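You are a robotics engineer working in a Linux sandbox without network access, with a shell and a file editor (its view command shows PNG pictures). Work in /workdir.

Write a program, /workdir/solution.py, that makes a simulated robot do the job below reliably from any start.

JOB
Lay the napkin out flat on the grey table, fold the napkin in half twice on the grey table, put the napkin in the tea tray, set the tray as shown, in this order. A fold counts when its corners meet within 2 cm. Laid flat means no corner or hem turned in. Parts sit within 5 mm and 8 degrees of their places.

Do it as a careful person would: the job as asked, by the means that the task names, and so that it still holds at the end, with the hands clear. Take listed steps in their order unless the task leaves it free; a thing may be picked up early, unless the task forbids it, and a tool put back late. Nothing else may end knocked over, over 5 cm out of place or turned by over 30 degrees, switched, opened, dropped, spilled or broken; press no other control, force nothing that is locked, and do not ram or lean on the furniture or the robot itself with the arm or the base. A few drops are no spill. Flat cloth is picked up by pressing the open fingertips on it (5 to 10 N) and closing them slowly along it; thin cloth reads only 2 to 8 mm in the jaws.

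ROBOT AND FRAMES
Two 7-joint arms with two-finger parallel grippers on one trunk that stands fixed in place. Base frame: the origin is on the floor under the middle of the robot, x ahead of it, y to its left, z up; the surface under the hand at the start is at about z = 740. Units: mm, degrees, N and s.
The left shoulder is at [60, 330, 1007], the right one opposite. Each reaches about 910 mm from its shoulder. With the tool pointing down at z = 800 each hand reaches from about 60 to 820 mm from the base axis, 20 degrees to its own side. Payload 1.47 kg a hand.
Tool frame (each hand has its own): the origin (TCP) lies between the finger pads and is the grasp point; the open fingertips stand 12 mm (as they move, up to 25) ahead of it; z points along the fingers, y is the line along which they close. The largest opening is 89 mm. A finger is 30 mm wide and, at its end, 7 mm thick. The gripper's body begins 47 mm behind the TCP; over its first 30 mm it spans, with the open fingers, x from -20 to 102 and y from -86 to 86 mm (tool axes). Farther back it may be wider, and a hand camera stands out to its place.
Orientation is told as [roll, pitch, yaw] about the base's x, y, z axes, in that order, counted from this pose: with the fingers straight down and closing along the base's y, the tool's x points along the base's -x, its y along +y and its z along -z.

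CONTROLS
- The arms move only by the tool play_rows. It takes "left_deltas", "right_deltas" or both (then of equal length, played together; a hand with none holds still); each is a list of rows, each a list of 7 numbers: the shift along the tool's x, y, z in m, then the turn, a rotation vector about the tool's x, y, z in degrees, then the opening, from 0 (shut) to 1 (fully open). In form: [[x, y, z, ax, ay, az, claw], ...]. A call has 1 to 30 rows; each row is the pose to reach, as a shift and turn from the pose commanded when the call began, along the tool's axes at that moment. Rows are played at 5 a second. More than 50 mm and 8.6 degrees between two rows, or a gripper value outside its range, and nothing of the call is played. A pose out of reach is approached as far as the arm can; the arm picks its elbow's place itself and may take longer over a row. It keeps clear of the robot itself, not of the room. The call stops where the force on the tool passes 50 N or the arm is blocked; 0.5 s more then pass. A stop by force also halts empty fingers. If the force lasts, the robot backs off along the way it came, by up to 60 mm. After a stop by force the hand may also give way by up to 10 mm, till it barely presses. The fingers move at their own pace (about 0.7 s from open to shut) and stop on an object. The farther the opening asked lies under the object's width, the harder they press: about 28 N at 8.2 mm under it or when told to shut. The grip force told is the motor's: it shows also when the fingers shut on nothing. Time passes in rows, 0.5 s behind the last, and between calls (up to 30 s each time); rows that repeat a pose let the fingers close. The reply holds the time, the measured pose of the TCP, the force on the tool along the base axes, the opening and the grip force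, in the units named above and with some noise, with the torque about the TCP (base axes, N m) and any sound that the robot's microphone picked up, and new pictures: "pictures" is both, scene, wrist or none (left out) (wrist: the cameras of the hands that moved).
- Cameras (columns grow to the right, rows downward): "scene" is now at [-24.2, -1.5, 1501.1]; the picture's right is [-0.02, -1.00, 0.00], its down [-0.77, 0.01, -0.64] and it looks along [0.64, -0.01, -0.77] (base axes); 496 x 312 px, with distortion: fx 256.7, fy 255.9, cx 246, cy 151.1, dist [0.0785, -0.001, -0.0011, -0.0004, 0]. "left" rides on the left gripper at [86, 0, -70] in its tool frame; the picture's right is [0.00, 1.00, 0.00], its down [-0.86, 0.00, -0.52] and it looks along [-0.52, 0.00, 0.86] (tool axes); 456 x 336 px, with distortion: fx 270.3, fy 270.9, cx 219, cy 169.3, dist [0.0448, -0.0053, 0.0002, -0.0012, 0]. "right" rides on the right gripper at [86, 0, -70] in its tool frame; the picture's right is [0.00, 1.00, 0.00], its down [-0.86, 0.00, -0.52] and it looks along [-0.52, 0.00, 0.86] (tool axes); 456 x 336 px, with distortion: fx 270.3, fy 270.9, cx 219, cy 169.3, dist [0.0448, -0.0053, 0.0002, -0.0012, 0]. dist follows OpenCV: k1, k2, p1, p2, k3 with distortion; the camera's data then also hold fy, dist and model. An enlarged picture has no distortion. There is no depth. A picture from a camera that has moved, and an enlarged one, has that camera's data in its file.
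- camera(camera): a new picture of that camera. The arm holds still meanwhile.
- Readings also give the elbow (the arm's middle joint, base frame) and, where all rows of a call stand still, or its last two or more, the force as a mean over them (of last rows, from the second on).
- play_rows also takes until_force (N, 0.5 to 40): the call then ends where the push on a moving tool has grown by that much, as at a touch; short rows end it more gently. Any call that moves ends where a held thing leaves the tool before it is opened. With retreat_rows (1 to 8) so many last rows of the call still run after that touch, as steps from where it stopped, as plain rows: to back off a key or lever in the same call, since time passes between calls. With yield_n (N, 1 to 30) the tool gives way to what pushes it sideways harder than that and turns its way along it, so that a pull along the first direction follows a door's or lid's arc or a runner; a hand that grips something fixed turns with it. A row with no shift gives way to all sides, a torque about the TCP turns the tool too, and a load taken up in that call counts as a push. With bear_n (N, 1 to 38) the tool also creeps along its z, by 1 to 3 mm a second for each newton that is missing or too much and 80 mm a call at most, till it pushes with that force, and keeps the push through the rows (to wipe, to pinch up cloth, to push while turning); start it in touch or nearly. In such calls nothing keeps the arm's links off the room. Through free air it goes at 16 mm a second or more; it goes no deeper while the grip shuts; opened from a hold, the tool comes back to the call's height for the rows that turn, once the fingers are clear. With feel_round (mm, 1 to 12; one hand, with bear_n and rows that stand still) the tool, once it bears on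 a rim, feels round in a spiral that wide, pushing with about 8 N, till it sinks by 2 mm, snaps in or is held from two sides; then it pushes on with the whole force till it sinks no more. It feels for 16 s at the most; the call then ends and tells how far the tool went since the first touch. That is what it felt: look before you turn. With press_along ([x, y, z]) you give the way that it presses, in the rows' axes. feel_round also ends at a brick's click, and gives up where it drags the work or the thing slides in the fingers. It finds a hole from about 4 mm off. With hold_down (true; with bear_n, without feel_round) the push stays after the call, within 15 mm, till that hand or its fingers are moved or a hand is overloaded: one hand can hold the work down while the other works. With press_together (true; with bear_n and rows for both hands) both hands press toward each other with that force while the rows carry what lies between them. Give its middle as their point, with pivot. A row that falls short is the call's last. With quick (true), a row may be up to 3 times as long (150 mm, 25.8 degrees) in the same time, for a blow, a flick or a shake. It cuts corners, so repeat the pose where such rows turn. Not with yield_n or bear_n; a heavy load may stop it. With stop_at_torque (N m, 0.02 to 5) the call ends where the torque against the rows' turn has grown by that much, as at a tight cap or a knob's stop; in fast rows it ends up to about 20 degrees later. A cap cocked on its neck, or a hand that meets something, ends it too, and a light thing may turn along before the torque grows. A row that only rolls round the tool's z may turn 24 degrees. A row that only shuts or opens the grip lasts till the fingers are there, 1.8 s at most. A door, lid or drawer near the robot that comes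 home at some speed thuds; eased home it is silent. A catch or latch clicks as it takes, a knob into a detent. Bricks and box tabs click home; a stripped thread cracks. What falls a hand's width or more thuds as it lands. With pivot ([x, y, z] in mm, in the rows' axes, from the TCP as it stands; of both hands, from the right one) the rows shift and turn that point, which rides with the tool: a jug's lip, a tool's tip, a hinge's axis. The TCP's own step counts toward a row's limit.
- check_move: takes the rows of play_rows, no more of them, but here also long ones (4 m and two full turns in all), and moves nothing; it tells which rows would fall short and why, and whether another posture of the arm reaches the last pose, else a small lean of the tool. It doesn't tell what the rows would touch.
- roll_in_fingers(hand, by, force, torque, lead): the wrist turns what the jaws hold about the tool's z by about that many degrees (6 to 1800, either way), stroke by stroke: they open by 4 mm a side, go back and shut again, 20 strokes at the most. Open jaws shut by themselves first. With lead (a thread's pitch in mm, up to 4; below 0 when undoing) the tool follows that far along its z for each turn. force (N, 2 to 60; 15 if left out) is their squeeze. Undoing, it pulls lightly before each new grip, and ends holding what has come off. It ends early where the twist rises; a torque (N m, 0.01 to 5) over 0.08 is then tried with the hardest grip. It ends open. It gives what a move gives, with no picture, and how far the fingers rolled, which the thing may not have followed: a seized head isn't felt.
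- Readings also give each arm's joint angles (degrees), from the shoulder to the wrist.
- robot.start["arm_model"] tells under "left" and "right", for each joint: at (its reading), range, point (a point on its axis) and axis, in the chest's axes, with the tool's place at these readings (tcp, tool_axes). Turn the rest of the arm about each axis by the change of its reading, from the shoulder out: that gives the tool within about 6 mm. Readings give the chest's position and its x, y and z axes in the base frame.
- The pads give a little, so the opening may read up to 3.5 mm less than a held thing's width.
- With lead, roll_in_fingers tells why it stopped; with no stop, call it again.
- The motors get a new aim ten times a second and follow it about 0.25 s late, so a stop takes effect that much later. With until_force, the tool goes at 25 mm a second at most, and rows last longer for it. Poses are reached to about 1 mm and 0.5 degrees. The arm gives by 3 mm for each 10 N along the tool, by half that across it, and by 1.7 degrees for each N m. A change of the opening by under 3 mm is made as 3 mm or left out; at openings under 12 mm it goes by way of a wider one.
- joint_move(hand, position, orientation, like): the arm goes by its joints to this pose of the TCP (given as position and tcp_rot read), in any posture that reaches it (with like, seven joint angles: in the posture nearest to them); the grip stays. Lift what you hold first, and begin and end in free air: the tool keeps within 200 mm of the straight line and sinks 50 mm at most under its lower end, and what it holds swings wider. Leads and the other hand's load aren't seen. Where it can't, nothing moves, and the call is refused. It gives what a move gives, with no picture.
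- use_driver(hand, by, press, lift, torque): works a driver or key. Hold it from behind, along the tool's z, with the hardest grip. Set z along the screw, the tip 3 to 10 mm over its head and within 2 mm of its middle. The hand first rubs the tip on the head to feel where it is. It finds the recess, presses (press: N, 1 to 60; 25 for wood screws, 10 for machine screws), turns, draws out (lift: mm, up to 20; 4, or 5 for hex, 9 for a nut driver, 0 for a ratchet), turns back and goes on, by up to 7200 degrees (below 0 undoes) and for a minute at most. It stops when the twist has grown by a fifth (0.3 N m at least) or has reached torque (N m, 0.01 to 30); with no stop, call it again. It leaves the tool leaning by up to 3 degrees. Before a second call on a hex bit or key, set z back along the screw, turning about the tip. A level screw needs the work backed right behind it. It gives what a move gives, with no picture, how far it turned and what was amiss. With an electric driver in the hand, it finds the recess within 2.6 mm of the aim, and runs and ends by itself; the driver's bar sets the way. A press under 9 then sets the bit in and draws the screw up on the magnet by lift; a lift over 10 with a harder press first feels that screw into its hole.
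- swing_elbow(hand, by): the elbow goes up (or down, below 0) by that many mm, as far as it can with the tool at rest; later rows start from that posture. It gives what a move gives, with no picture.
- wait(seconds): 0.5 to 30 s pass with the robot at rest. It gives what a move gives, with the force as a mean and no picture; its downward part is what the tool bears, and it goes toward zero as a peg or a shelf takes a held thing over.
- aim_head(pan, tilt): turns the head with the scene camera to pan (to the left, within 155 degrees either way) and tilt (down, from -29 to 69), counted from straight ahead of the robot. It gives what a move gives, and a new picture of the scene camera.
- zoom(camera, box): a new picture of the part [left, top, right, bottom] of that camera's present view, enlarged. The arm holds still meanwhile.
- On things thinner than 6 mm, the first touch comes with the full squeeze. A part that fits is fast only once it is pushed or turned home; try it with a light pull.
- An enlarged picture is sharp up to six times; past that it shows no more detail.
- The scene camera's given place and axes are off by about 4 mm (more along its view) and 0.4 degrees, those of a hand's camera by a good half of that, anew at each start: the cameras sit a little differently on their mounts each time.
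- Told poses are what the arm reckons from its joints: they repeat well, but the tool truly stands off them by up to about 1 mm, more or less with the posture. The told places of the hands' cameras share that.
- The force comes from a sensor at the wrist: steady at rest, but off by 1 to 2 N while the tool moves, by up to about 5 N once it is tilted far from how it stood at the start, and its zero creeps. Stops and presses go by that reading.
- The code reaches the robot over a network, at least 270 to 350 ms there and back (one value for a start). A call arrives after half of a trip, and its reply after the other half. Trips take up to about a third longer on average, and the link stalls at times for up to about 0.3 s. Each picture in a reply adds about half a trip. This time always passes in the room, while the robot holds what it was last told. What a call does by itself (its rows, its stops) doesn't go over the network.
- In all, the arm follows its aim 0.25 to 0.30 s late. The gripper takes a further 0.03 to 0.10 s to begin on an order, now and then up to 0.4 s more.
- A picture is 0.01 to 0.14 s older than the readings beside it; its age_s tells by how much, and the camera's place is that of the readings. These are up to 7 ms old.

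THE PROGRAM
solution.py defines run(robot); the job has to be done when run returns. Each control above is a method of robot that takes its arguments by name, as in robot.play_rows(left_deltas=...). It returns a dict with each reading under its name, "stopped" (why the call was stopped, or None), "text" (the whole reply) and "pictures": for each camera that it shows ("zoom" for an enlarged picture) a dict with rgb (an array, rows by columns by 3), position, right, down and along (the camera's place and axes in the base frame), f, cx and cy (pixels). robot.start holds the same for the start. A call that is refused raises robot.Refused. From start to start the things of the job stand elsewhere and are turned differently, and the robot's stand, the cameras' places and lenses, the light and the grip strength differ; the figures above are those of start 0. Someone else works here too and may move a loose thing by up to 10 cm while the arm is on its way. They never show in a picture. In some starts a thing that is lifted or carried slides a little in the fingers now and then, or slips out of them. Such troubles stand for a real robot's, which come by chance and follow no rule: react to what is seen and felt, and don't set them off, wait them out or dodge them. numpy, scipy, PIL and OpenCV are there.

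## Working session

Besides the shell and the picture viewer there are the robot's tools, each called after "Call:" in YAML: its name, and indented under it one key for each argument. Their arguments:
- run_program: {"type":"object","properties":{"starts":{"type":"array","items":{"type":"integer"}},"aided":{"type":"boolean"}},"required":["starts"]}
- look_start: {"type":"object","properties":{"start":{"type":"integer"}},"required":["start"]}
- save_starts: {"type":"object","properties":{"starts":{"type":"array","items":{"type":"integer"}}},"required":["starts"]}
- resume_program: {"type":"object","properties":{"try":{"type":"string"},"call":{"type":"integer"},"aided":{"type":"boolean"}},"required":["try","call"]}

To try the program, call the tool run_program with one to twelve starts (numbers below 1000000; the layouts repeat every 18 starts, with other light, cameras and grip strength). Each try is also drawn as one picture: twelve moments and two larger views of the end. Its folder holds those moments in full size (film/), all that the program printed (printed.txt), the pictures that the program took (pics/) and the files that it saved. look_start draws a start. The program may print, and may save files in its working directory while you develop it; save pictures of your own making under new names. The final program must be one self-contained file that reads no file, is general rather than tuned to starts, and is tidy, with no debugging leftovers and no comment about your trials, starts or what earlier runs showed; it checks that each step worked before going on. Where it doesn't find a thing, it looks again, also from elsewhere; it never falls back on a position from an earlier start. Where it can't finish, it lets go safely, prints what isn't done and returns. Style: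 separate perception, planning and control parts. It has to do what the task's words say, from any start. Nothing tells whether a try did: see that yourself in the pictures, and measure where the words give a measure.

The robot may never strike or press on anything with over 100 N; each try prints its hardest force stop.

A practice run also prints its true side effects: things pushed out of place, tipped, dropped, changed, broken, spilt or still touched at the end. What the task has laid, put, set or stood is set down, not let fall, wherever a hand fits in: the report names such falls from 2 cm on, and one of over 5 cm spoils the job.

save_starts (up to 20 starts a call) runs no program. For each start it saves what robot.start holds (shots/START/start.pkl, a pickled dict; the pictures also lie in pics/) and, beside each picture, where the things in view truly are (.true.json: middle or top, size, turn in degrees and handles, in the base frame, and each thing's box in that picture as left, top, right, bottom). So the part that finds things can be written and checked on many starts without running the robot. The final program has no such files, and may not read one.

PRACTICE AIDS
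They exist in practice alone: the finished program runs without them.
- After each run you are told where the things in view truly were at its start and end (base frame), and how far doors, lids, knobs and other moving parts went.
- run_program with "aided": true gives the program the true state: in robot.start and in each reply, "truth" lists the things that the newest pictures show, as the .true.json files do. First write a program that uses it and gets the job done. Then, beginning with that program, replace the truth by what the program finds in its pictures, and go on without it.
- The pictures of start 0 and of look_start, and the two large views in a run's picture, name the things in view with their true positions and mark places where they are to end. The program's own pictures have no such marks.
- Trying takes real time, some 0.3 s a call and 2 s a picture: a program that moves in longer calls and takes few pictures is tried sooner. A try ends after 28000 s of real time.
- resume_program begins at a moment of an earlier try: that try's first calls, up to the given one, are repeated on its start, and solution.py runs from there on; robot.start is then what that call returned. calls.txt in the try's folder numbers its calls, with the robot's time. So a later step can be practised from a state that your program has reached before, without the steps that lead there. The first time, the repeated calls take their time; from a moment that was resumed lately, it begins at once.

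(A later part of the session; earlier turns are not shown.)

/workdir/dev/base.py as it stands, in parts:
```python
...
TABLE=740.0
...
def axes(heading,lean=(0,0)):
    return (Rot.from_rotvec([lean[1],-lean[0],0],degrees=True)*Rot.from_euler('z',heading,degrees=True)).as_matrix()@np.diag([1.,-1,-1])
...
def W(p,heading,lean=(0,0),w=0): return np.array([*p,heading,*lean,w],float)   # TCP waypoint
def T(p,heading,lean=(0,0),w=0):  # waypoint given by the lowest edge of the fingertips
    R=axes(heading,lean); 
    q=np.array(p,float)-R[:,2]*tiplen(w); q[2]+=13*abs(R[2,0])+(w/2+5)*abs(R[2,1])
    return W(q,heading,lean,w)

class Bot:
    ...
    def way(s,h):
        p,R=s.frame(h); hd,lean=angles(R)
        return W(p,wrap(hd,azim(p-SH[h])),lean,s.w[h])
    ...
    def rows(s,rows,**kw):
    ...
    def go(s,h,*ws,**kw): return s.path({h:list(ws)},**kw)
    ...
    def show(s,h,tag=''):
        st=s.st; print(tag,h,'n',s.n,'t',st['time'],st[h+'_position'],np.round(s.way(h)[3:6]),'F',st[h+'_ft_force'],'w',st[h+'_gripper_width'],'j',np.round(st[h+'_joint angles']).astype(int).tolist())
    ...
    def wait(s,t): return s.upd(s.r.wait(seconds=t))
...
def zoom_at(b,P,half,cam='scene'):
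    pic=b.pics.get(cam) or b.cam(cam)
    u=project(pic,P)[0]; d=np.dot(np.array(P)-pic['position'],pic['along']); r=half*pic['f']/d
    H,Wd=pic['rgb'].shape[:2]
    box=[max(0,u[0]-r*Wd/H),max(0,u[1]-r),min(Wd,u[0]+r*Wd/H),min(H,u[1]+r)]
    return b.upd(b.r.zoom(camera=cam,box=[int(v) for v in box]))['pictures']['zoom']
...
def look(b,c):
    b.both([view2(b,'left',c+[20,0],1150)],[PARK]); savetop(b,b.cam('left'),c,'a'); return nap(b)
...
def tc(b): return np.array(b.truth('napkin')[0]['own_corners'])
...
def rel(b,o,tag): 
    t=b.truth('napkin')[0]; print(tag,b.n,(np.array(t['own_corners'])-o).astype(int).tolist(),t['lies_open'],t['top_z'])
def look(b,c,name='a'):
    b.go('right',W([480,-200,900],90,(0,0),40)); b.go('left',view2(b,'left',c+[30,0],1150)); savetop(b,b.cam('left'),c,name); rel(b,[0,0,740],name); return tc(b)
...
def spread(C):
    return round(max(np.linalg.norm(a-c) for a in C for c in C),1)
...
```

View /workdir/tmp/a.png

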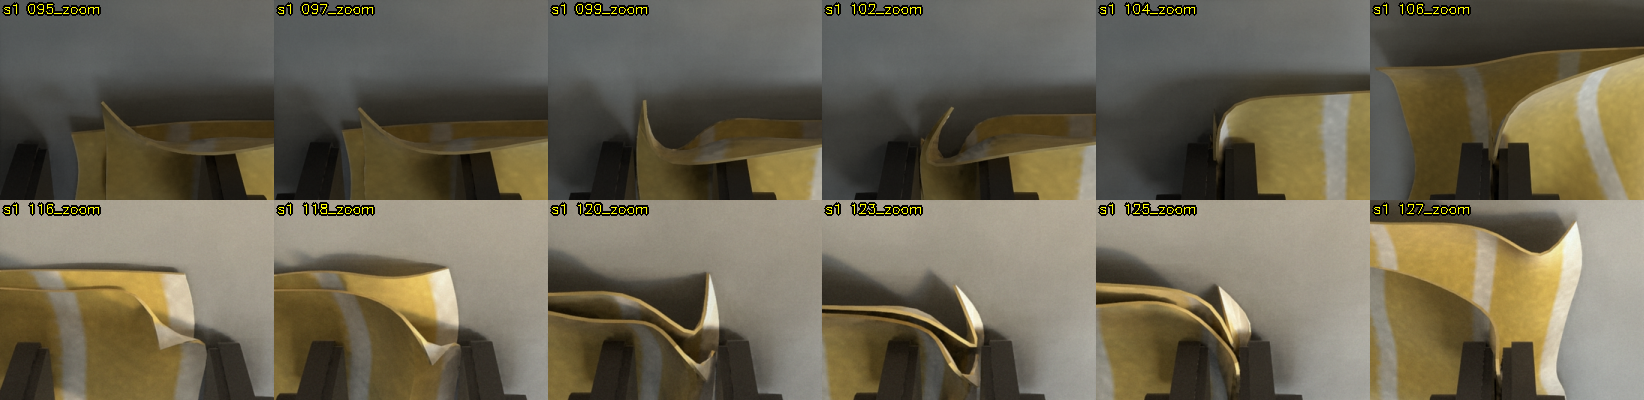

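```bash
cd /workdir; ls; ls dev runs; cat dev/base.py
```

```text
dev
pics
runs
shots
solution.py
start0
tmp
dev:
base.py
e1.py
last.sh
mont.py

runs:
002_start1
003_start0
004_start1
004_start7
005_start1
006_start1
007_start1
008_start1
009_start1
010_start1
011_start1
012_start1
013_start1
014_start1
015_start1
016_start1
017_start1
018_start1
import numpy as np, cv2, pickle, json, time
from scipy.spatial.transform import Rotation as Rot

TABLE=740.0
SH={'left':np.array([60,330,1007.]),'right':np.array([60,-330,1007.])}
def unit(a): a=np.radians(a); return np.array([np.cos(a),np.sin(a)])
def azim(v): return float(np.degrees(np.arctan2(v[1],v[0])))
def wrap(a,c=0): return (a-c+180)%360-180+c
def axes(heading,lean=(0,0)):
    return (Rot.from_rotvec([lean[1],-lean[0],0],degrees=True)*Rot.from_euler('z',heading,degrees=True)).as_matrix()@np.diag([1.,-1,-1])
def angles(R):
    z=R[:,2]; h=np.hypot(z[0],z[1]); lean=np.degrees(np.arctan2(h,-z[2]))*z[:2]/max(h,1e-9)
    x=Rot.from_rotvec([lean[1],-lean[0],0],degrees=True).inv().apply(R[:,0])
    return azim(x),lean
def tiplen(w): return 25.2-62+np.sqrt(62**2-((w-13)/2)**2)
def W(p,heading,lean=(0,0),w=0): return np.array([*p,heading,*lean,w],float)   # TCP waypoint
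def T(p,heading,lean=(0,0),w=0):  # waypoint given by the lowest edge of the fingertips
    R=axes(heading,lean); 
    q=np.array(p,float)-R[:,2]*tiplen(w); q[2]+=13*abs(R[2,0])+(w/2+5)*abs(R[2,1])
    return W(q,heading,lean,w)

class Bot:
    def __init__(s, robot):
        s.r=robot; s.st=dict(robot.start); s.w={h:s.st[h+'_gripper_width'] if s.st[h+'_grip_force']<10 else 0 for h in SH}
        s.pics=dict(robot.start.get('pictures') or {}); s.n=0
    def upd(s,r):
        s.st.update({k:v for k,v in r.items() if k!='pictures'}); s.pics.update(r.get('pictures') or {}); s.n+=1
        if r.get('stopped') and 'as much as was asked' not in r['stopped']: print('STOPPED',s.n,r['stopped'])
        for l in r['text'].split('\n'):
            if 'reach' in l or 'sound' in l or 'heard' in l: print('NOTE',s.n,l)
        return r
    def frame(s,h):
        R=Rot.from_euler('xyz',s.st[h+'_tcp_rot'],degrees=True).as_matrix()@np.diag([-1.,1,-1])
        p=np.array(s.st[h+'_position'],float); F=np.array(s.st[h+'_ft_force'])
        if np.linalg.norm(F)>2.5: p=p-R@(R.T@F*[.15,.15,.3])
        return p,R
    def way(s,h):
        p,R=s.frame(h); hd,lean=angles(R)
        return W(p,wrap(hd,azim(p-SH[h])),lean,s.w[h])
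    def path(s, ways, step=45, turn=8, **kw):
        hs=list(ways); cur={h:s.way(h) for h in hs}; rows={h:[] for h in hs}
        for k in range(len(ways[hs[0]])):
            nx={h:np.array(ways[h][k],float) for h in hs}
            n=1
            for h in hs:
                nx[h][3]=wrap(nx[h][3],azim(nx[h][:3]-SH[h]))
                d=nx[h]-cur[h]
                n=max(n,int(np.ceil(np.linalg.norm(d[:3])/step)),int(np.ceil(np.linalg.norm(d[3:6])/turn)))
            for h in hs: rows[h]+=[cur[h]+(nx[h]-cur[h])*i/n for i in range(1,n+1)]
            cur=nx
        return s.rows(rows,**kw)
    def rows(s,rows,**kw):
        hs=list(rows); N=len(rows[hs[0]]); base={h:s.frame(h) for h in hs}
        for a in range(0,N,30):
            args={}
            for h in hs:
                p0,R0=base[h]; ch=rows[h][a:a+30]
                args[h+'_deltas']=[[*(R0.T@(w[:3]-p0)/1000).tolist(),*Rot.from_matrix(R0.T@axes(w[3],w[4:6])).as_rotvec(degrees=True).tolist(),float(np.clip(w[6]/88.8,0,1))] for w in ch]
                base[h]=(ch[-1][:3],axes(ch[-1][3],ch[-1][4:6])); s.w[h]=ch[-1][6]
            k=dict(kw)
            if a+30<N: k.pop('pictures',None)
            r=s.upd(s.r.play_rows(**args,**k))
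            if r['stopped']: break
        return r
    def go(s,h,*ws,**kw): return s.path({h:list(ws)},**kw)
    def both(s,L,R,**kw): return s.path({'left':L,'right':R},**kw)
    def home(s,h,w):
        az=azim(w[:3]-SH[h]); sg=1 if h=='left' else -1
        rot=Rot.from_matrix(axes(w[3],w[4:6])@np.diag([-1.,1,-1])).as_euler('xyz',degrees=True)
        return s.upd(s.r.joint_move(hand=h,position=w[:3].tolist(),orientation=rot.tolist(),like=[-sg*az,0,0,100,0,70,sg*wrap(w[3]-az)]))
    def show(s,h,tag=''):
        st=s.st; print(tag,h,'n',s.n,'t',st['time'],st[h+'_position'],np.round(s.way(h)[3:6]),'F',st[h+'_ft_force'],'w',st[h+'_gripper_width'],'j',np.round(st[h+'_joint angles']).astype(int).tolist())
    def truth(s,name): return [t for t in s.st.get('truth',[]) if t['name']==name]
    def wait(s,t): return s.upd(s.r.wait(seconds=t))
    def cam(s,c): return s.upd(s.r.camera(camera=c))['pictures'][c]

def project(pic,P):
    P=np.atleast_2d(np.array(P,float))-pic['position']
    z=P@pic['along']; x=P@pic['right']/z; y=P@pic['down']/z
    if 'dist' in pic:
        k1,k2,p1,p2,k3=pic['dist']; r2=x*x+y*y; s=1+k1*r2+k2*r2**2+k3*r2**3
        x,y=x*s+2*p1*x*y+p2*(r2+2*x*x), y*s+p1*(r2+2*y*y)+2*p2*x*y
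    return np.stack([pic['cx']+pic['f']*x,pic['cy']+pic.get('fy',pic['f'])*y],1)
def zoom_at(b,P,half,cam='scene'):
    pic=b.pics.get(cam) or b.cam(cam)
    u=project(pic,P)[0]; d=np.dot(np.array(P)-pic['position'],pic['along']); r=half*pic['f']/d
    H,Wd=pic['rgb'].shape[:2]
    box=[max(0,u[0]-r*Wd/H),max(0,u[1]-r),min(Wd,u[0]+r*Wd/H),min(H,u[1]+r)]
    return b.upd(b.r.zoom(camera=cam,box=[int(v) for v in box]))['pictures']['zoom']
def nap(b,tag=''):
    for t in b.truth('napkin'):
        print(tag,'n',b.n,'napkin',np.array(t['own_corners']).astype(int).tolist(),t['lies_open'],'top',t['top_z'],{k:v for k,v in t.items() if k not in('name','centre','corners','own_corners','lies_open','top_z')})
        return np.array(t['own_corners'])
def lean_for(h,p,margin=15):
    d=np.array(p[:2])-SH[h][:2]; r=np.linalg.norm(d)
    for th in range(0,62,2):
        t=np.radians(th)
        if np.hypot(r-76*np.cos(t)-272*np.sin(t),p[2]+272*np.cos(t)-76*np.sin(t)-1007)<648-margin: break
    return th*d/r
def view(b,h,c,z=1130,heading=0):
    lean=31*unit(heading); R=axes(heading,lean)
    return W(np.array([c[0],c[1],z])-R@[86,0,-70],heading,lean,88.8)
def top(pic,c,half=260,s=1.0,z=TABLE):
    g=np.arange(-half,half,s); X,Y=np.meshgrid(c[0]-g,c[1]-g,indexing='ij')
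    uv=project(pic,np.stack([X.ravel(),Y.ravel(),np.full(X.size,z)],1)).astype(np.float32).reshape(*X.shape,2)
    return cv2.remap(pic['rgb'],uv[...,0],uv[...,1],cv2.INTER_CUBIC)
def savetop(b,pic,c,name):
    im=top(pic,c)[:,:,::-1].copy()
    for t in b.truth('napkin'):
        for i,q in enumerate(t['own_corners']):
            u=(int(c[1]-q[1]+260),int(c[0]-q[0]+260)); cv2.circle(im,u,7,(0,0,255),1); cv2.putText(im,f'{i}:{int(q[2]-740)}',(u[0]+8,u[1]),0,0.4,(255,0,0),1)
    cv2.imwrite(f'top_{b.n:03d}_{name}.png',im)
def pinch(b,h,p,heading,lean=(0,0),w=36,force=6,z=TABLE,pictures='none'):
    b.go(h,T([p[0],p[1],z+90],heading,lean,w),T([p[0],p[1],z+16],heading,lean,w),pictures=pictures)
    b.go(h,T([p[0],p[1],TABLE-6],heading,lean,w),step=4,until_force=4)
    q=b.way(h); rows=[]
    for ww in [w]*3+list(np.linspace(w,0,8))+[0]*2:
        r=q.copy(); r[6]=ww; rows.append(r)
    b.rows({h:rows},bear_n=force,pictures=pictures); b.show(h,'pinch')
def view2(b,h,c,z=1130,heading=0):
    w=view(b,h,c,z,heading); w[0]-=45; return w
PARK=W([420,-250,1050],0,(0,0),88.8)
def pinch2(b,specs,force=6,pictures='none'):
    """specs: hand -> (p,heading,lean,w)"""
    b.path({h:[T([p[0],p[1],TABLE+70],hd,ln,w),T([p[0],p[1],TABLE+12],hd,ln,w)] for h,(p,hd,ln,w) in specs.items()})
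    for h,(p,hd,ln,w) in specs.items():
        b.go(h,T([p[0],p[1],TABLE+10],hd,ln,w),pictures=pictures)
        b.go(h,T([p[0],p[1],TABLE-6],hd,ln,w),step=4,until_force=4)
        q=b.way(h); rows=[]
        for ww in [w]*3+list(np.linspace(w,0,6))+[0]*2:
            r=q.copy(); r[6]=ww; rows.append(r)
        b.rows({h:rows},bear_n=force,pictures=pictures); b.show(h,'pinch')
def close_on(b,h,force=6,n=8):
    q=b.way(h); rows=[]; w=q[6]
    for ww in [w]*4+list(np.linspace(w,0,n))+[0]*1:
        r=q.copy(); r[6]=ww; rows.append(r)
    b.rows({h:rows},bear_n=force); b.show(h,'pinch')
def mv2(b,ws,**k): return b.both([w[0] for w in ws],[w[1] for w in ws],**k)
def near_pair(C):
    i=np.argsort(C[:,0])[:2]; i=i[np.argsort(-C[i,1])]; j=np.argsort(C[:,0])[2:]; j=j[np.argsort(-C[j,1])]
    return C[i[0],:2],C[i[1],:2],C[j[0],:2],C[j[1],:2]
def look(b,c):
    b.both([view2(b,'left',c+[20,0],1150)],[PARK]); savetop(b,b.cam('left'),c,'a'); return nap(b)
def close_both(b,force=7,n=6):
    rows={}
    for h in SH:
        q=b.way(h); w=q[6]; rows[h]=[np.r_[q[:6],ww] for ww in [w]*4+list(np.linspace(w,0,n))[1:]]
    t=b.st['time']; b.rows(rows,bear_n=force)
    return b.st['left_gripper_width'],b.st['right_gripper_width'],round(b.st['time']-t,1),b.st['left_ft_force'][2],b.st['right_ft_force'][2]
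def tc(b): return np.array(b.truth('napkin')[0]['own_corners'])
def balls(w):
    R=axes(w[3],w[4:6]); o=w[6]/2
    L=[(0,s*(o+4),8,18) for s in(-1,1)]+[(0,s*(o+22),-40,26) for s in(-1,1)]+[(0,s*28,z,42) for z in(-80,-125) for s in(-1,1)]+[(92,0,-78,26),(62,0,-110,16),(-55,0,-150,25),(0,0,-170,48),(0,0,-220,52),(0,0,-265,55)]
    L=np.array(L,float); return w[:3]+L[:,:3]@R.T,L[:,3]
def gap(a,c):
    (P,r),(Q,s)=balls(a),balls(c)
    return (np.linalg.norm(P[:,None]-Q[None],axis=2)-r[:,None]-s[None]).min()
_rows=Bot.rows
def rows_checked(s,rows,**kw):
    N=len(next(iter(rows.values()))); cur={h:s.way(h) for h in SH}
    g=min(gap(*[rows[h][i] if h in rows else cur[h] for h in SH]) for i in range(N))
    if g<5: raise RuntimeError(f'hands would meet {g:.0f}')
    return _rows(s,rows,**kw)
Bot.rows=rows_checked
def rel(b,o,tag): 
    t=b.truth('napkin')[0]; print(tag,b.n,(np.array(t['own_corners'])-o).astype(int).tolist(),t['lies_open'],t['top_z'])
def look(b,c,name='a'):
    b.go('right',W([480,-200,900],90,(0,0),40)); b.go('left',view2(b,'left',c+[30,0],1150)); savetop(b,b.cam('left'),c,name); rel(b,[0,0,740],name); return tc(b)
def gather(b,h,force=7,n=12):
    q=b.way(h); w=q[6]; z=axes(q[3],q[4:6])[:,2]
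    rows=[np.r_[q[:3]-z*(tiplen(ww)-tiplen(w)),q[3:6],ww] for ww in list(np.linspace(w,0,n))]
    t=b.st['time']
    b.rows({h:[q]*3},bear_n=force); print('   pressed F',b.st[h+'_ft_force'],'torque',np.round(axes(q[3],q[4:6]).T@b.st[h+'_torque'],2),'z',b.st[h+'_position'][2]-tiplen(w)-TABLE)
    q=b.way(h)
    rows=[np.r_[q[:3]-z*(tiplen(ww)-tiplen(w)),q[3:6],ww] for ww in list(np.linspace(w,0,n))]
    b.rows({h:rows},bear_n=force)
    print('   gather w',b.st[h+'_gripper_width'],'F',b.st[h+'_ft_force'],'dt',round(b.st['time']-t,1))
def spread(C):
    return round(max(np.linalg.norm(a-c) for a in C for c in C),1)
def tq(b,h):
    q=b.way(h); return (axes(q[3],q[4:6]).T@b.st[h+'_torque'])[0]
```

```bash
cd /workdir; cat dev/e1.py; cat dev/mont.py; ls shots/1/pics; cat shots/1/pics/*scene.true.json
```

```text
def run(robot):
    b=Bot(robot); x0=365; cy=-185; ym=cy+300; c=np.array([x0+190,ym]); O=[0,0,740]
    b.go('left',W([600,330,900],0,(0,0),40))
    for h,sg,d,w in (('left',1,32,38),('right',-1,32,38)):
        C=tc(b); i=np.argsort(-sg*C[:,1])[:2]; y=sg*np.max(sg*C[i,1]); x=C[i,0].min()
        e=np.array([0,sg]); p=np.array([x-18,y])-e*(d-w/2)
        def one(s,z,w=0,ln=0): return T([*(p-e*s),TABLE+z],0,-ln*e,w)
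        b.go(h,one(0,60,w),one(0,8,w),one(0,4,w))
        b.wait(0.5); t0=tq(b,h)
        for tl in (0,1.5,2.5,3.5,4.5,3):
            q=one(0,1.5,w,tl); b.rows({h:[q]*4},bear_n=7); print(h,tl,round(tq(b,h)-t0,3),b.st[h+'_ft_force'],b.st[h+'_tcp_rot'],round(b.st[h+'_position'][2]-tiplen(w)-TABLE,1))
        robot.zoom(camera=h,box=[144,120,294,230]); last=w
        for ww in [28,20,14,0]:
            q=b.way(h)
            b.rows({h:[np.r_[q[:6],x] for x in [last,(last+ww)/2,ww]]},bear_n=7); last=ww
            robot.zoom(camera=h,box=[144,120,294,230])
        print('w',b.st[h+'_gripper_width'])
        b.go(h,one(10,40)); robot.zoom(camera=h,box=[144,120,294,230]); rel(b,O,'lift'); print('w',b.st[h+'_gripper_width'])
import sys,cv2,numpy as np,os
# usage: mont.py out cols scale files...
out,cols,sc=sys.argv[1],int(sys.argv[2]),float(sys.argv[3]); fs=sys.argv[4:]
ims=[]
for f in fs:
    im=cv2.imread(f)
    im=cv2.resize(im,None,fx=sc,fy=sc,interpolation=cv2.INTER_CUBIC if sc>1 else cv2.INTER_AREA)
    p=f.split('/'); lab=(p[1].split('_')[-1].replace('start','s')+' ' if len(p)>2 else '')+p[-1][:-4]
    cv2.putText(im,lab,(3,13),0,0.45,(0,0,0),3); cv2.putText(im,lab,(3,13),0,0.45,(0,255,255),1)
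    ims.append(im)
h=max(i.shape[0] for i in ims); w=max(i.shape[1] for i in ims)
rows=(len(ims)+cols-1)//cols
G=np.zeros((rows*h,cols*w,3),np.uint8)
for k,i in enumerate(ims): G[k//cols*h:k//cols*h+i.shape[0],k%cols*w:k%cols*w+i.shape[1]]=i
cv2.imwrite(out,G)
000_left.json
000_left.png
000_left.true.json
000_right.json
000_right.png
000_right.true.json
000_scene.json
000_scene.png
000_scene.true.json
{"time_s": 0.0, "things": [{"name": "napkin", "centre": [562.0, 254.0, 758.0], "corners": [[519.0, 179.0, 742.0], [638.0, 160.0, 746.0], [694.0, 296.0, 741.0], [493.0, 328.0, 741.0]], "top_z": 792.0, "own_corners": [[488.0, 256.0, 741.0], [553.0, 337.0, 747.0], [694.0, 296.0, 741.0], [535.0, 155.0, 741.0]], "lies_open": 0.33, "box": [138, 135, 188, 176]}, {"name": "grey table", "top": [700.0, -185.0, 740.0], "size": [1190.0, 670.0], "yaw": 90.0}, {"name": "tea tray", "top": [642.0, -423.0, 745.0], "size": [208.0, 218.0], "yaw": -92.0}, {"name": "tea tray", "centre": [644.0, -373.0, 749.0], "size": [320.0, 230.0, 18.0], "yaw": -92.0, "tilt": 0, "foot_top_z": [740.0, 758.0], "box": [260, 105, 340, 149]}, {"name": "red saucer", "centre": [444.0, -207.0, 756.0], "size": [58.0, 58.0, 14.0], "yaw": -89.0, "tilt": 0, "foot_top_z": [749.0, 762.0], "box": [267, 157, 281, 170]}, {"name": "green tea beaker", "centre": [446.0, -354.0, 774.0], "size": [49.0, 48.0, 50.0], "yaw": -89.0, "tilt": 0, "foot_top_z": [749.0, 799.0], "box": [303, 148, 317, 162]}, {"name": "red saucer", "centre": [445.0, -282.0, 756.0], "size": [58.0, 58.0, 14.0], "yaw": -89.0, "tilt": 0, "foot_top_z": [749.0, 762.0], "box": [284, 155, 299, 168]}, {"name": "green tea beaker", "centre": [447.0, -422.0, 774.0], "size": [49.0, 48.0, 50.0], "yaw": -89.0, "tilt": 0, "foot_top_z": [749.0, 799.0], "box": [318, 145, 333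, 160]}, {"name": "copper tea caddy", "centre": [456.0, -545.0, 774.0], "size": [44.0, 44.0, 60.0], "yaw": 178.0, "tilt": 14, "foot_top_z": [739.0, 809.0], "box": [344, 140, 362, 156]}, {"name": "cup board", "centre": [446.0, -346.0, 744.0], "size": [350.0, 80.0, 9.0], "yaw": -89.0, "tilt": 0, "foot_top_z": [740.0, 749.0], "box": [264, 147, 350, 175]}]}
```

View /workdir/start0/pics/000_scene.png

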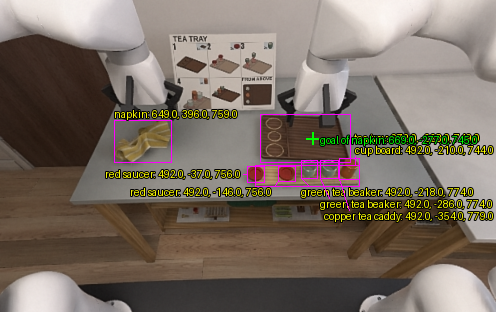

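```bash
cd /workdir; cat runs/018_start1/printed.txt; ls runs/018_start1/pics runs/016_start1; tail -20 runs/016_start1/printed.txt; ls tmp
```

```text
left 0 -0.15 [-1.4, -1.1, 7.2] [0.3, 0.4, -179.9] 1.7
left 1.5 -0.16 [0.4, -0.3, 6.1] [1.4, 0.1, -179.9] 1.6
left 2.5 -0.01 [-0.4, 0.3, 6.7] [2.2, -0.1, -179.8] 1.4
left 3.5 0.13 [-0.3, 0.5, 6.6] [3.3, -0.1, 179.7] 1.8
left 4.5 0.17 [-2.5, 0.7, 7.4] [4.3, 0.0, -179.7] 2.2
left 3 0.15 [-2.0, 0.2, 6.1] [3.4, -0.1, 179.9] 2.0
w 2.0
lift 14 [[693, -15, 3], [683, 274, 11], [686, 240, 36], [678, -11, 8]] 0.47 797.0
w 2.0
right 0 0.09 [-1.9, -0.5, 7.7] [-0.5, 0.5, 179.9] 1.3
right 1.5 0.14 [0.4, 0.4, 6.5] [-1.2, 0.0, 180.0] 1.6
right 2.5 -0.07 [-0.4, -0.2, 7.4] [-2.1, 0.1, 180.0] 1.4
right 3.5 -0.181 [0.2, -0.5, 6.8] [-3.5, -0.1, -179.6] 1.8
right 4.5 -0.2 [-0.7, -1.8, 6.5] [-4.4, -0.1, 179.8] 2.1
right 3 -0.16 [-1.9, -1.6, 6.5] [-3.1, 0.0, 179.7] 1.5
w 7.1
lift 27 [[689, -16, 3], [690, 270, 11], [686, 240, 36], [668, 5, 48]] 0.46 798.0
w 2.0
runs/016_start1:
calls.txt
film
film.png
pics
printed.txt
solution.py
top_009_fold1.png
top_021_fold2.png

runs/018_start1/pics:
084_left.json
084_left.png
095_zoom.json
095_zoom.png
097_zoom.json
097_zoom.png
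099_zoom.json
099_zoom.png
102_zoom.json
102_zoom.png
104_zoom.json
104_zoom.png
106_zoom.json
106_zoom.png
116_zoom.json
116_zoom.png
118_zoom.json
118_zoom.png
120_zoom.json
120_zoom.png
123_zoom.json
123_zoom.png
125_zoom.json
125_zoom.png
127_zoom.json
127_zoom.png
start 0 [[685, -32, 14], [687, 254, 16], [408, 267, 1], [403, -29, 3]] 0.98 756.0
waited 1 [[685, -32, 14], [687, 254, 16], [408, 267, 1], [403, -29, 3]] 0.98 756.0
(2.0, 2.8, 15.0, 6.6, 5.5)
pinched 4 [[674, -29, 14], [670, 259, 16], [418, 260, 10], [410, -19, 1]] 0.93 756.0
S 247.02954504098375 tips [662.25678683 248.70312463] [657.72969234 -19.30086922]
held 5 [[675, -27, 14], [667, 261, 16], [659, 258, 27], [657, -26, 17]] 0.47 769.0
fold1 9 [[685, -27, 6], [683, 261, 7], [690, 253, 10], [669, -24, 9]] 0.5 756.0
pinch left n 11 t 217.8 [618.2, 250.6, 766.3] [-2. -0. -3.] F [-1.1, -0.9, 7.6] w 2.8 j [30, 37, -26, 105, 26, 44, -12]
pinched 12 [[687, -15, 4], [657, 266, 19], [667, 258, 46], [671, -12, 9]] 0.46 786.0
lift 13 [[687, -15, 4], [674, 273, 12], [668, 221, 76], [671, -11, 9]] 0.48 816.0
held 17 [[688, -15, 3], [704, 110, 3], [664, -11, 58], [672, -11, 8]] 0.28 798.0
fold2 21 [[688, -15, 1], [705, 110, 3], [671, -49, 14], [670, -9, 5]] 0.31 775.0
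a.png
b.png
sc0.png
sc1.png
```

```bash
cd /workdir; cat runs/017_start1/printed.txt; cat > dev/e1.py <<'E'
import os
def variant(V):
    try: k=int(open('/tmp/ctr').read())
    except Exception as e: k=0; print('noctr',os.getcwd())
    try: open('/tmp/ctr','w').write(str(k+1))
    except Exception as e: print('nowrite')
    return V[k%len(V)]
def run(robot):
    b=Bot(robot); O=[0,0,740]; print('t0',time.time())
    V=variant([((38,48),(44,54)),((50,60),(56,66)),((56,44),(66,56))])
    b.go('left',W([600,330,900],0,(0,0),40))
    for (h,sg),(d,w) in zip((('left',1),('right',-1)),V):
        C=tc(b); i=np.argsort(-sg*C[:,1])[:2]; y=sg*np.max(sg*C[i,1]); x=C[i,0].min()
        e=np.array([0,sg]); p=np.array([x-20,y])-e*(d-w/2)
        tl=np.degrees(2.0/(w+7)) if d<w else 0
        def one(s,z,w=0,ln=0): return T([*(p-e*s),TABLE+z],0,-ln*e,w)
        b.go(h,one(0,60,w),one(0,8,w,tl),one(0,4,w,tl))
        q=one(0,1.5,w,tl); b.rows({h:[q]*4+[np.r_[q[:6],x] for x in np.linspace(w,0,12)]},bear_n=7)
        w1=b.st[h+'_gripper_width']
        b.go(h,one(10,50)); robot.zoom(camera=h,box=[124,100,314,240]); print(h,d,w,'w',w1,b.st[h+'_gripper_width'],(tc(b)[i]-O).astype(int).tolist())
    print('t1',time.time())
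E
cat dev/base.py dev/e1.py > solution.py; rm -f /tmp/ctr
```

```text
   pressed F [-1.4, 0.4, 7.1] torque [ 0.05 -0.03 -0.01] z 1.9262255032841722
   gather w 11.2 F [-0.5, -1.5, 7.1] dt 6.7
pinched 4 [[687, -8, 5], [684, 242, 8], [691, 231, 6], [671, -3, 9]] 0.42 769.0
lift 5 [[684, -4, 8], [679, 243, 11], [702, 204, 3], [669, 13, 10]] 0.41 814.0
lift 8 [[625, 51, 11], [666, 241, 13], [676, 172, 29], [653, 121, 27]] 0.22 908.0
drag 10 [[627, 47, 3], [651, 245, 12], [678, 175, 2], [654, 109, 1]] 0.26 837.0
held 11 [[626, 39, 0], [598, 214, 13], [689, 121, 19], [653, 103, 1]] 0.27 785.0
NOTE 12 left hand out of reach, approached as far as the arm can: row 4 (row 4: the arm is stretched; short by 8.0 mm and 0.0 degrees)
fold2 15 [[626, 39, 0], [598, 215, 13], [690, 123, 15], [653, 103, 1]] 0.28 786.0
178.7
```

Call:
resume_program:
  try: "runs/016_start1"
  call: 54
  aided: true

```text
start 1: the program ran to its end; ended at 230 s after 9 calls; force stops 0; side effects: tt cloth is still touched; picture: runs/019_start1/film.png
truly, at the start (base frame, mm): napkin middle [562.0, 254.0, 758.0], its own corners [[488.0, 256.0, 741.0], [553.0, 337.0, 747.0], [694.0, 296.0, 741.0], [535.0, 155.0, 741.0]], 33% lying open; grey table top [700.0, -185.0, 740.0], turned 90.0 degrees; tea tray top [642.0, -423.0, 745.0], turned -92.0 degrees; tea tray middle [644.0, -373.0, 749.0], turned -92.0 degrees; red saucer middle [444.0, -207.0, 756.0], turned -89.0 degrees; green tea beaker middle [446.0, -354.0, 774.0], turned -89.0 degrees; red saucer middle [445.0, -282.0, 756.0], turned -89.0 degrees; green tea beaker middle [447.0, -422.0, 774.0], turned -89.0 degrees; copper tea caddy middle [456.0, -545.0, 774.0], turned 178.0 degrees; cup board middle [446.0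, -346.0, 744.0], turned -89.0 degrees
truly, at the end (base frame, mm): napkin middle [627.0, 121.0, 755.0], its own corners [[691.0, -17.0, 746.0], [698.0, 259.0, 741.0], [688.0, 245.0, 791.0], [670.0, 3.0, 798.0]], 45% lying open; grey table top [700.0, -185.0, 740.0], turned 90.0 degrees; tea tray middle [644.0, -373.0, 749.0], turned -92.0 degrees; red saucer middle [444.0, -207.0, 756.0], turned -89.0 degrees; green tea beaker middle [446.0, -354.0, 774.0], turned -89.0 degrees; red saucer middle [445.0, -282.0, 756.0], turned -89.0 degrees; green tea beaker middle [447.0, -422.0, 774.0], turned -89.0 degrees; tea tray leaflet middle [892.0, -109.0, 873.0], turned -87.0 degrees; cup board middle [446.0, -346.0, 744.0], turned -89.0 degrees
t0 1798285477.169336
noctr /workdir/runs/019_start1
left 38 48 w 9.9 9.9 [[678, 243, 44], [688, 245, 51]]
right 44 54 w 12.0 11.6 [[691, -17, 6], [670, 3, 57]]
t1 1798285541.3005042
```

Call:
resume_program:
  try: "runs/016_start1"
  call: 54
  aided: true

```text
start 1: the program ran to its end; ended at 227 s after 9 calls; force stops 0; side effects: tt cloth is still touched; picture: runs/020_start1/film.png
truly, at the start (base frame, mm): napkin middle [562.0, 254.0, 758.0], its own corners [[488.0, 256.0, 741.0], [553.0, 337.0, 747.0], [694.0, 296.0, 741.0], [535.0, 155.0, 741.0]], 33% lying open; grey table top [700.0, -185.0, 740.0], turned 90.0 degrees; tea tray top [642.0, -423.0, 745.0], turned -92.0 degrees; tea tray middle [644.0, -373.0, 749.0], turned -92.0 degrees; red saucer middle [444.0, -207.0, 756.0], turned -89.0 degrees; green tea beaker middle [446.0, -354.0, 774.0], turned -89.0 degrees; red saucer middle [445.0, -282.0, 756.0], turned -89.0 degrees; green tea beaker middle [447.0, -422.0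, 774.0], turned -89.0 degrees; copper tea caddy middle [456.0, -545.0, 774.0], turned 178.0 degrees; cup board middle [446.0, -346.0, 744.0], turned -89.0 degrees
truly, at the end (base frame, mm): napkin middle [627.0, 116.0, 770.0], its own corners [[687.0, 20.0, 792.0], [700.0, 236.0, 751.0], [689.0, 238.0, 805.0], [673.0, 19.0, 799.0]], 39% lying open; grey table top [700.0, -185.0, 740.0], turned 90.0 degrees; tea tray middle [644.0, -373.0, 749.0], turned -92.0 degrees; red saucer middle [444.0, -207.0, 756.0], turned -89.0 degrees; green tea beaker middle [446.0, -354.0, 774.0], turned -89.0 degrees; red saucer middle [445.0, -282.0, 756.0], turned -89.0 degrees; tea tray leaflet middle [892.0, -109.0, 873.0], turned -87.0 degrees; cup board middle [446.0, -346.0, 744.0], turned -89.0 degrees
t0 1798285572.8930233
left 50 60 w 10.8 10.4 [[683, 258, 10], [691, 242, 66]]
right 56 66 w 2.8 2.8 [[687, 20, 52], [673, 19, 58]]
t1 1798285625.8564978
```

```bash
cd /workdir; python3 dev/mont.py tmp/a.png 2 0.9 runs/019_start1/pics/*zoom.png runs/020_start1/pics/*zoom.png; cat runs/020_start1/calls.txt | tail -12 | cut -c1-250
```

```text
52 202.0 s play_rows
53 205.3 s play_rows
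54 205.6 s camera
55 208.0 s play_rows
56 210.1 s play_rows
57 215.3 s play_rows
58 216.5 s play_rows
59 216.8 s zoom
60 220.8 s play_rows
61 225.6 s play_rows
62 226.8 s play_rows
63 227.1 s zoom
```

View /workdir/tmp/a.png

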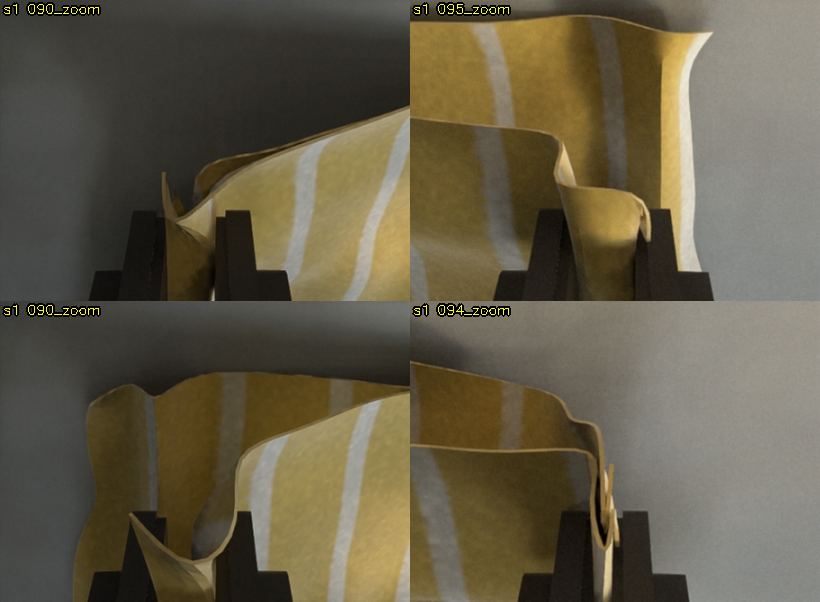

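```bash
cd /workdir; cat >> dev/base.py <<'E'
def variant(V):
    try: k=int(open('/tmp/ctr').read())
    except Exception as e: k=0
    open('/tmp/ctr','w').write(str(k+1))
    return V[k%len(V)]
def wd(b,h): return b.st[h+'_gripper_width']
E
cat > dev/e1.py <<'E'
def run(robot):
    b=Bot(robot); O=[0,0,740]
    V=variant([((38,48),(44,54)),((50,60),(38,48))])
    b.go('left',W([600,330,900],0,(0,0),40))
    for (h,sg),(d,w) in zip((('left',1),('right',-1)),V):
        C=tc(b); i=np.argsort(-sg*C[:,1])[:2]; y=sg*np.max(sg*C[i,1]); x=C[i,0].min()
        e=np.array([0,sg]); p=np.array([x-20,y])-e*(d-w/2)
        tl=np.degrees(2.0/(w+7)) if d<w else 0
        def one(s,z,w=0,ln=0,hd=0): return T([*(p-e*s),TABLE+z],hd,-ln*e,w)
        b.go(h,one(0,60,w),one(0,8,w,tl),one(0,4,w,tl))
        q=one(0,1.5,w,tl); b.rows({h:[q]*4+[np.r_[q[:6],x] for x in np.linspace(w,0,12)]},bear_n=7)
        log=[wd(b,h),b.st[h+'_grip_force']]
        def bear(ws):
            q=b.way(h); b.rows({h:[np.r_[q[:6],x] for x in ws]},bear_n=7)
        for name,act in (('wait',lambda:bear([0]*10)),('reclose',lambda:bear([16,16,0,0,0])),
                ('free',lambda:b.rows({h:[one(0,3,0,tl),one(0,3,16,tl),one(0,3,16,tl),one(3,3,16,tl),one(6,3,0,tl),one(6,3,0,tl),one(6,3,0,tl)]})),
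                ('lean',lambda:b.go(h,one(6,3,16,tl),one(6,3,16,20),one(6,3,16,20),one(6,3,0,20),one(6,3,0,20),one(6,3,0,20))),
                ('twist',lambda:b.go(h,one(6,3,16,0),one(6,3,16,0,20),one(6,3,0,0,20),one(6,3,0,0,20),one(6,3,0,0,20)))):
            if wd(b,h)<5: break
            act(); log+=[name,wd(b,h)]; robot.zoom(camera=h,box=[144,120,294,230])
        b.go(h,one(10,50)); b.wait(2); robot.zoom(camera=h,box=[124,100,314,240]); print(h,d,w,'w',log,wd(b,h),(tc(b)[i]-O).astype(int).tolist())
E
cat dev/base.py dev/e1.py > solution.py; rm -f /tmp/ctr
```

```text
(no output)
```

Call:
resume_program:
  try: "runs/016_start1"
  call: 54
  aided: true

```text
start 1: the program ran to its end; ended at 249 s after 19 calls; force stops 0; side effects: tt cloth is still touched; picture: runs/021_start1/film.png
truly, at the start (base frame, mm): napkin middle [562.0, 254.0, 758.0], its own corners [[488.0, 256.0, 741.0], [553.0, 337.0, 747.0], [694.0, 296.0, 741.0], [535.0, 155.0, 741.0]], 33% lying open; grey table top [700.0, -185.0, 740.0], turned 90.0 degrees; tea tray top [642.0, -423.0, 745.0], turned -92.0 degrees; tea tray middle [644.0, -373.0, 749.0], turned -92.0 degrees; red saucer middle [444.0, -207.0, 756.0], turned -89.0 degrees; green tea beaker middle [446.0, -354.0, 774.0], turned -89.0 degrees; red saucer middle [445.0, -282.0, 756.0], turned -89.0 degrees; green tea beaker middle [447.0, -422.0, 774.0], turned -89.0 degrees; copper tea caddy middle [456.0, -545.0, 774.0], turned 178.0 degrees; cup board middle [446.0, -346.0, 744.0], turned -89.0 degrees
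truly, at the end (base frame, mm): napkin middle [628.0, 123.0, 768.0], its own corners [[691.0, 4.0, 787.0], [678.0, 239.0, 788.0], [689.0, 246.0, 815.0], [680.0, 6.0, 801.0]], 40% lying open; grey table top [700.0, -185.0, 740.0], turned 90.0 degrees; tea tray middle [644.0, -373.0, 749.0], turned -92.0 degrees; red saucer middle [444.0, -207.0, 756.0], turned -89.0 degrees; green tea beaker middle [446.0, -354.0, 774.0], turned -89.0 degrees; red saucer middle [445.0, -282.0, 756.0], turned -89.0 degrees; green tea beaker middle [447.0, -422.0, 774.0], turned -89.0 degrees; tea tray leaflet middle [892.0, -109.0, 873.0], turned -87.0 degrees; cup board middle [446.0, -346.0, 744.0], turned -89.0 degrees
left 38 48 w [3.6, 3.4] 3.2 [[679, 239, 48], [689, 246, 75]]
right 44 54 w [11.2, 27.3, 'wait', 11.2, 'reclose', 11.2, 'free', 9.2, 'lean', 2.8] 2.8 [[691, 4, 47], [680, 6, 61]]
```

```bash
cd /workdir; python3 dev/mont.py tmp/a.png 3 0.65 runs/021_start1/pics/*zoom.png
```

```text
(no output)
```

View /workdir/tmp/a.png

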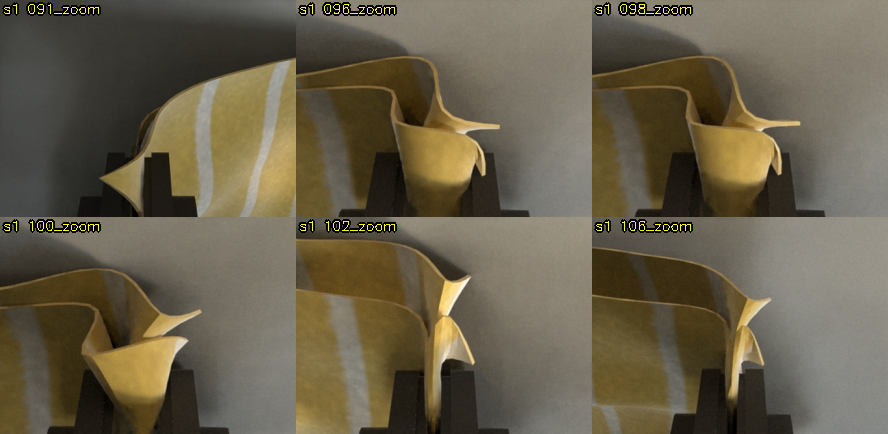

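```bash
cd /workdir; cat >> dev/base.py <<'E'
def tip(p,heading,lean=(0,0),w=0):  # waypoint given by where the shut fingertips meet
    return W(np.array(p,float)-axes(heading,lean)[:,2]*25.2,heading,lean,w)
def slide(b,h,p,q,hd,hd2=None,w=80,force=4,lean=(0,0),lean2=None,step=15):
    hd2=hd if hd2 is None else hd2; lean2=lean if lean2 is None else lean2
    b.go(h,T([*p,TABLE+60],hd,lean,w),T([*p,TABLE+12],hd,lean,w))
    b.go(h,T([*p,TABLE+2],hd,lean,w),T([*p,TABLE+2],hd,lean,w),T([*p,TABLE+2],hd,lean,w),T([*q,TABLE+2],hd2,lean2,w),T([*q,TABLE+2],hd2,lean2,w),bear_n=force,step=step,turn=5)
    b.go(h,T([*q,TABLE+60],hd2,lean2,w))
E
cat > dev/e1.py <<'E'
def run(robot):
    b=Bot(robot); O=[0,0,740]; yl=410; L=32; h='left'
    b.go('left',W([600,330,900],90,(0,0),80))
    C=tc(b); i=np.argsort(-C[:,1]); yh=C[i[:2],1].mean(); xf=C[:,0].max()-3; xm=xf-72
    slide(b,h,[xm,yh-50],[xm,yl+L-50],90); rel(b,O,'slid')
    zoom_at(b,[xm,yl-60,740],130)
    C=tc(b); th=45; xg=xm+15
    b.go(h,tip([xg,yl+30,TABLE+90],0,(0,-th),64),tip([xg,yl+8,TABLE-1],0,(0,-th),64),pictures='wrist')
    b.go(h,*[tip([xg,yl+8,TABLE-1],0,(0,-th),w) for w in (48,32,16,0,0,0)],pictures='wrist'); b.show(h,'closed'); rel(b,O,'closed')
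    yr=C[i[2:],1].mean(); g=C[i[:2],1].mean()-yl-8; y0=yl+8; S=y0-(yr+g); print('g',g,'S',S)
    P=[(0.03,20,-40),(0.15,45,-25),(0.35,70,0),(0.6,70,20),(0.85,42,40),(1,18,45)]
    b.go(h,*[tip([xg,y0-S*a,TABLE+z],0,(0,ln)) for a,z,ln in P[:4]],step=20); zoom_at(b,[xm,yl-130,740],130)
    b.go(h,*[tip([xg,y0-S*a,TABLE+z],0,(0,ln)) for a,z,ln in P[4:]],step=20); zoom_at(b,[xm,yl-190,740],130); rel(b,O,'held')
    b.go(h,*[tip([xg,y0-S,TABLE+18],0,(0,45),w) for w in (10,20,20)],tip([xg,y0-S-35,TABLE+30],0,(0,45),20),tip([xg,y0-S-60,TABLE+100],0,(0,20),20),step=15)
    rel(b,O,'fold2'); C=look(b,np.array([xm,yr+70]),'fold2'); print(spread(C))
E
cat dev/base.py dev/e1.py > solution.py; rm -f /tmp/ctr
```

```text
(no output)
```

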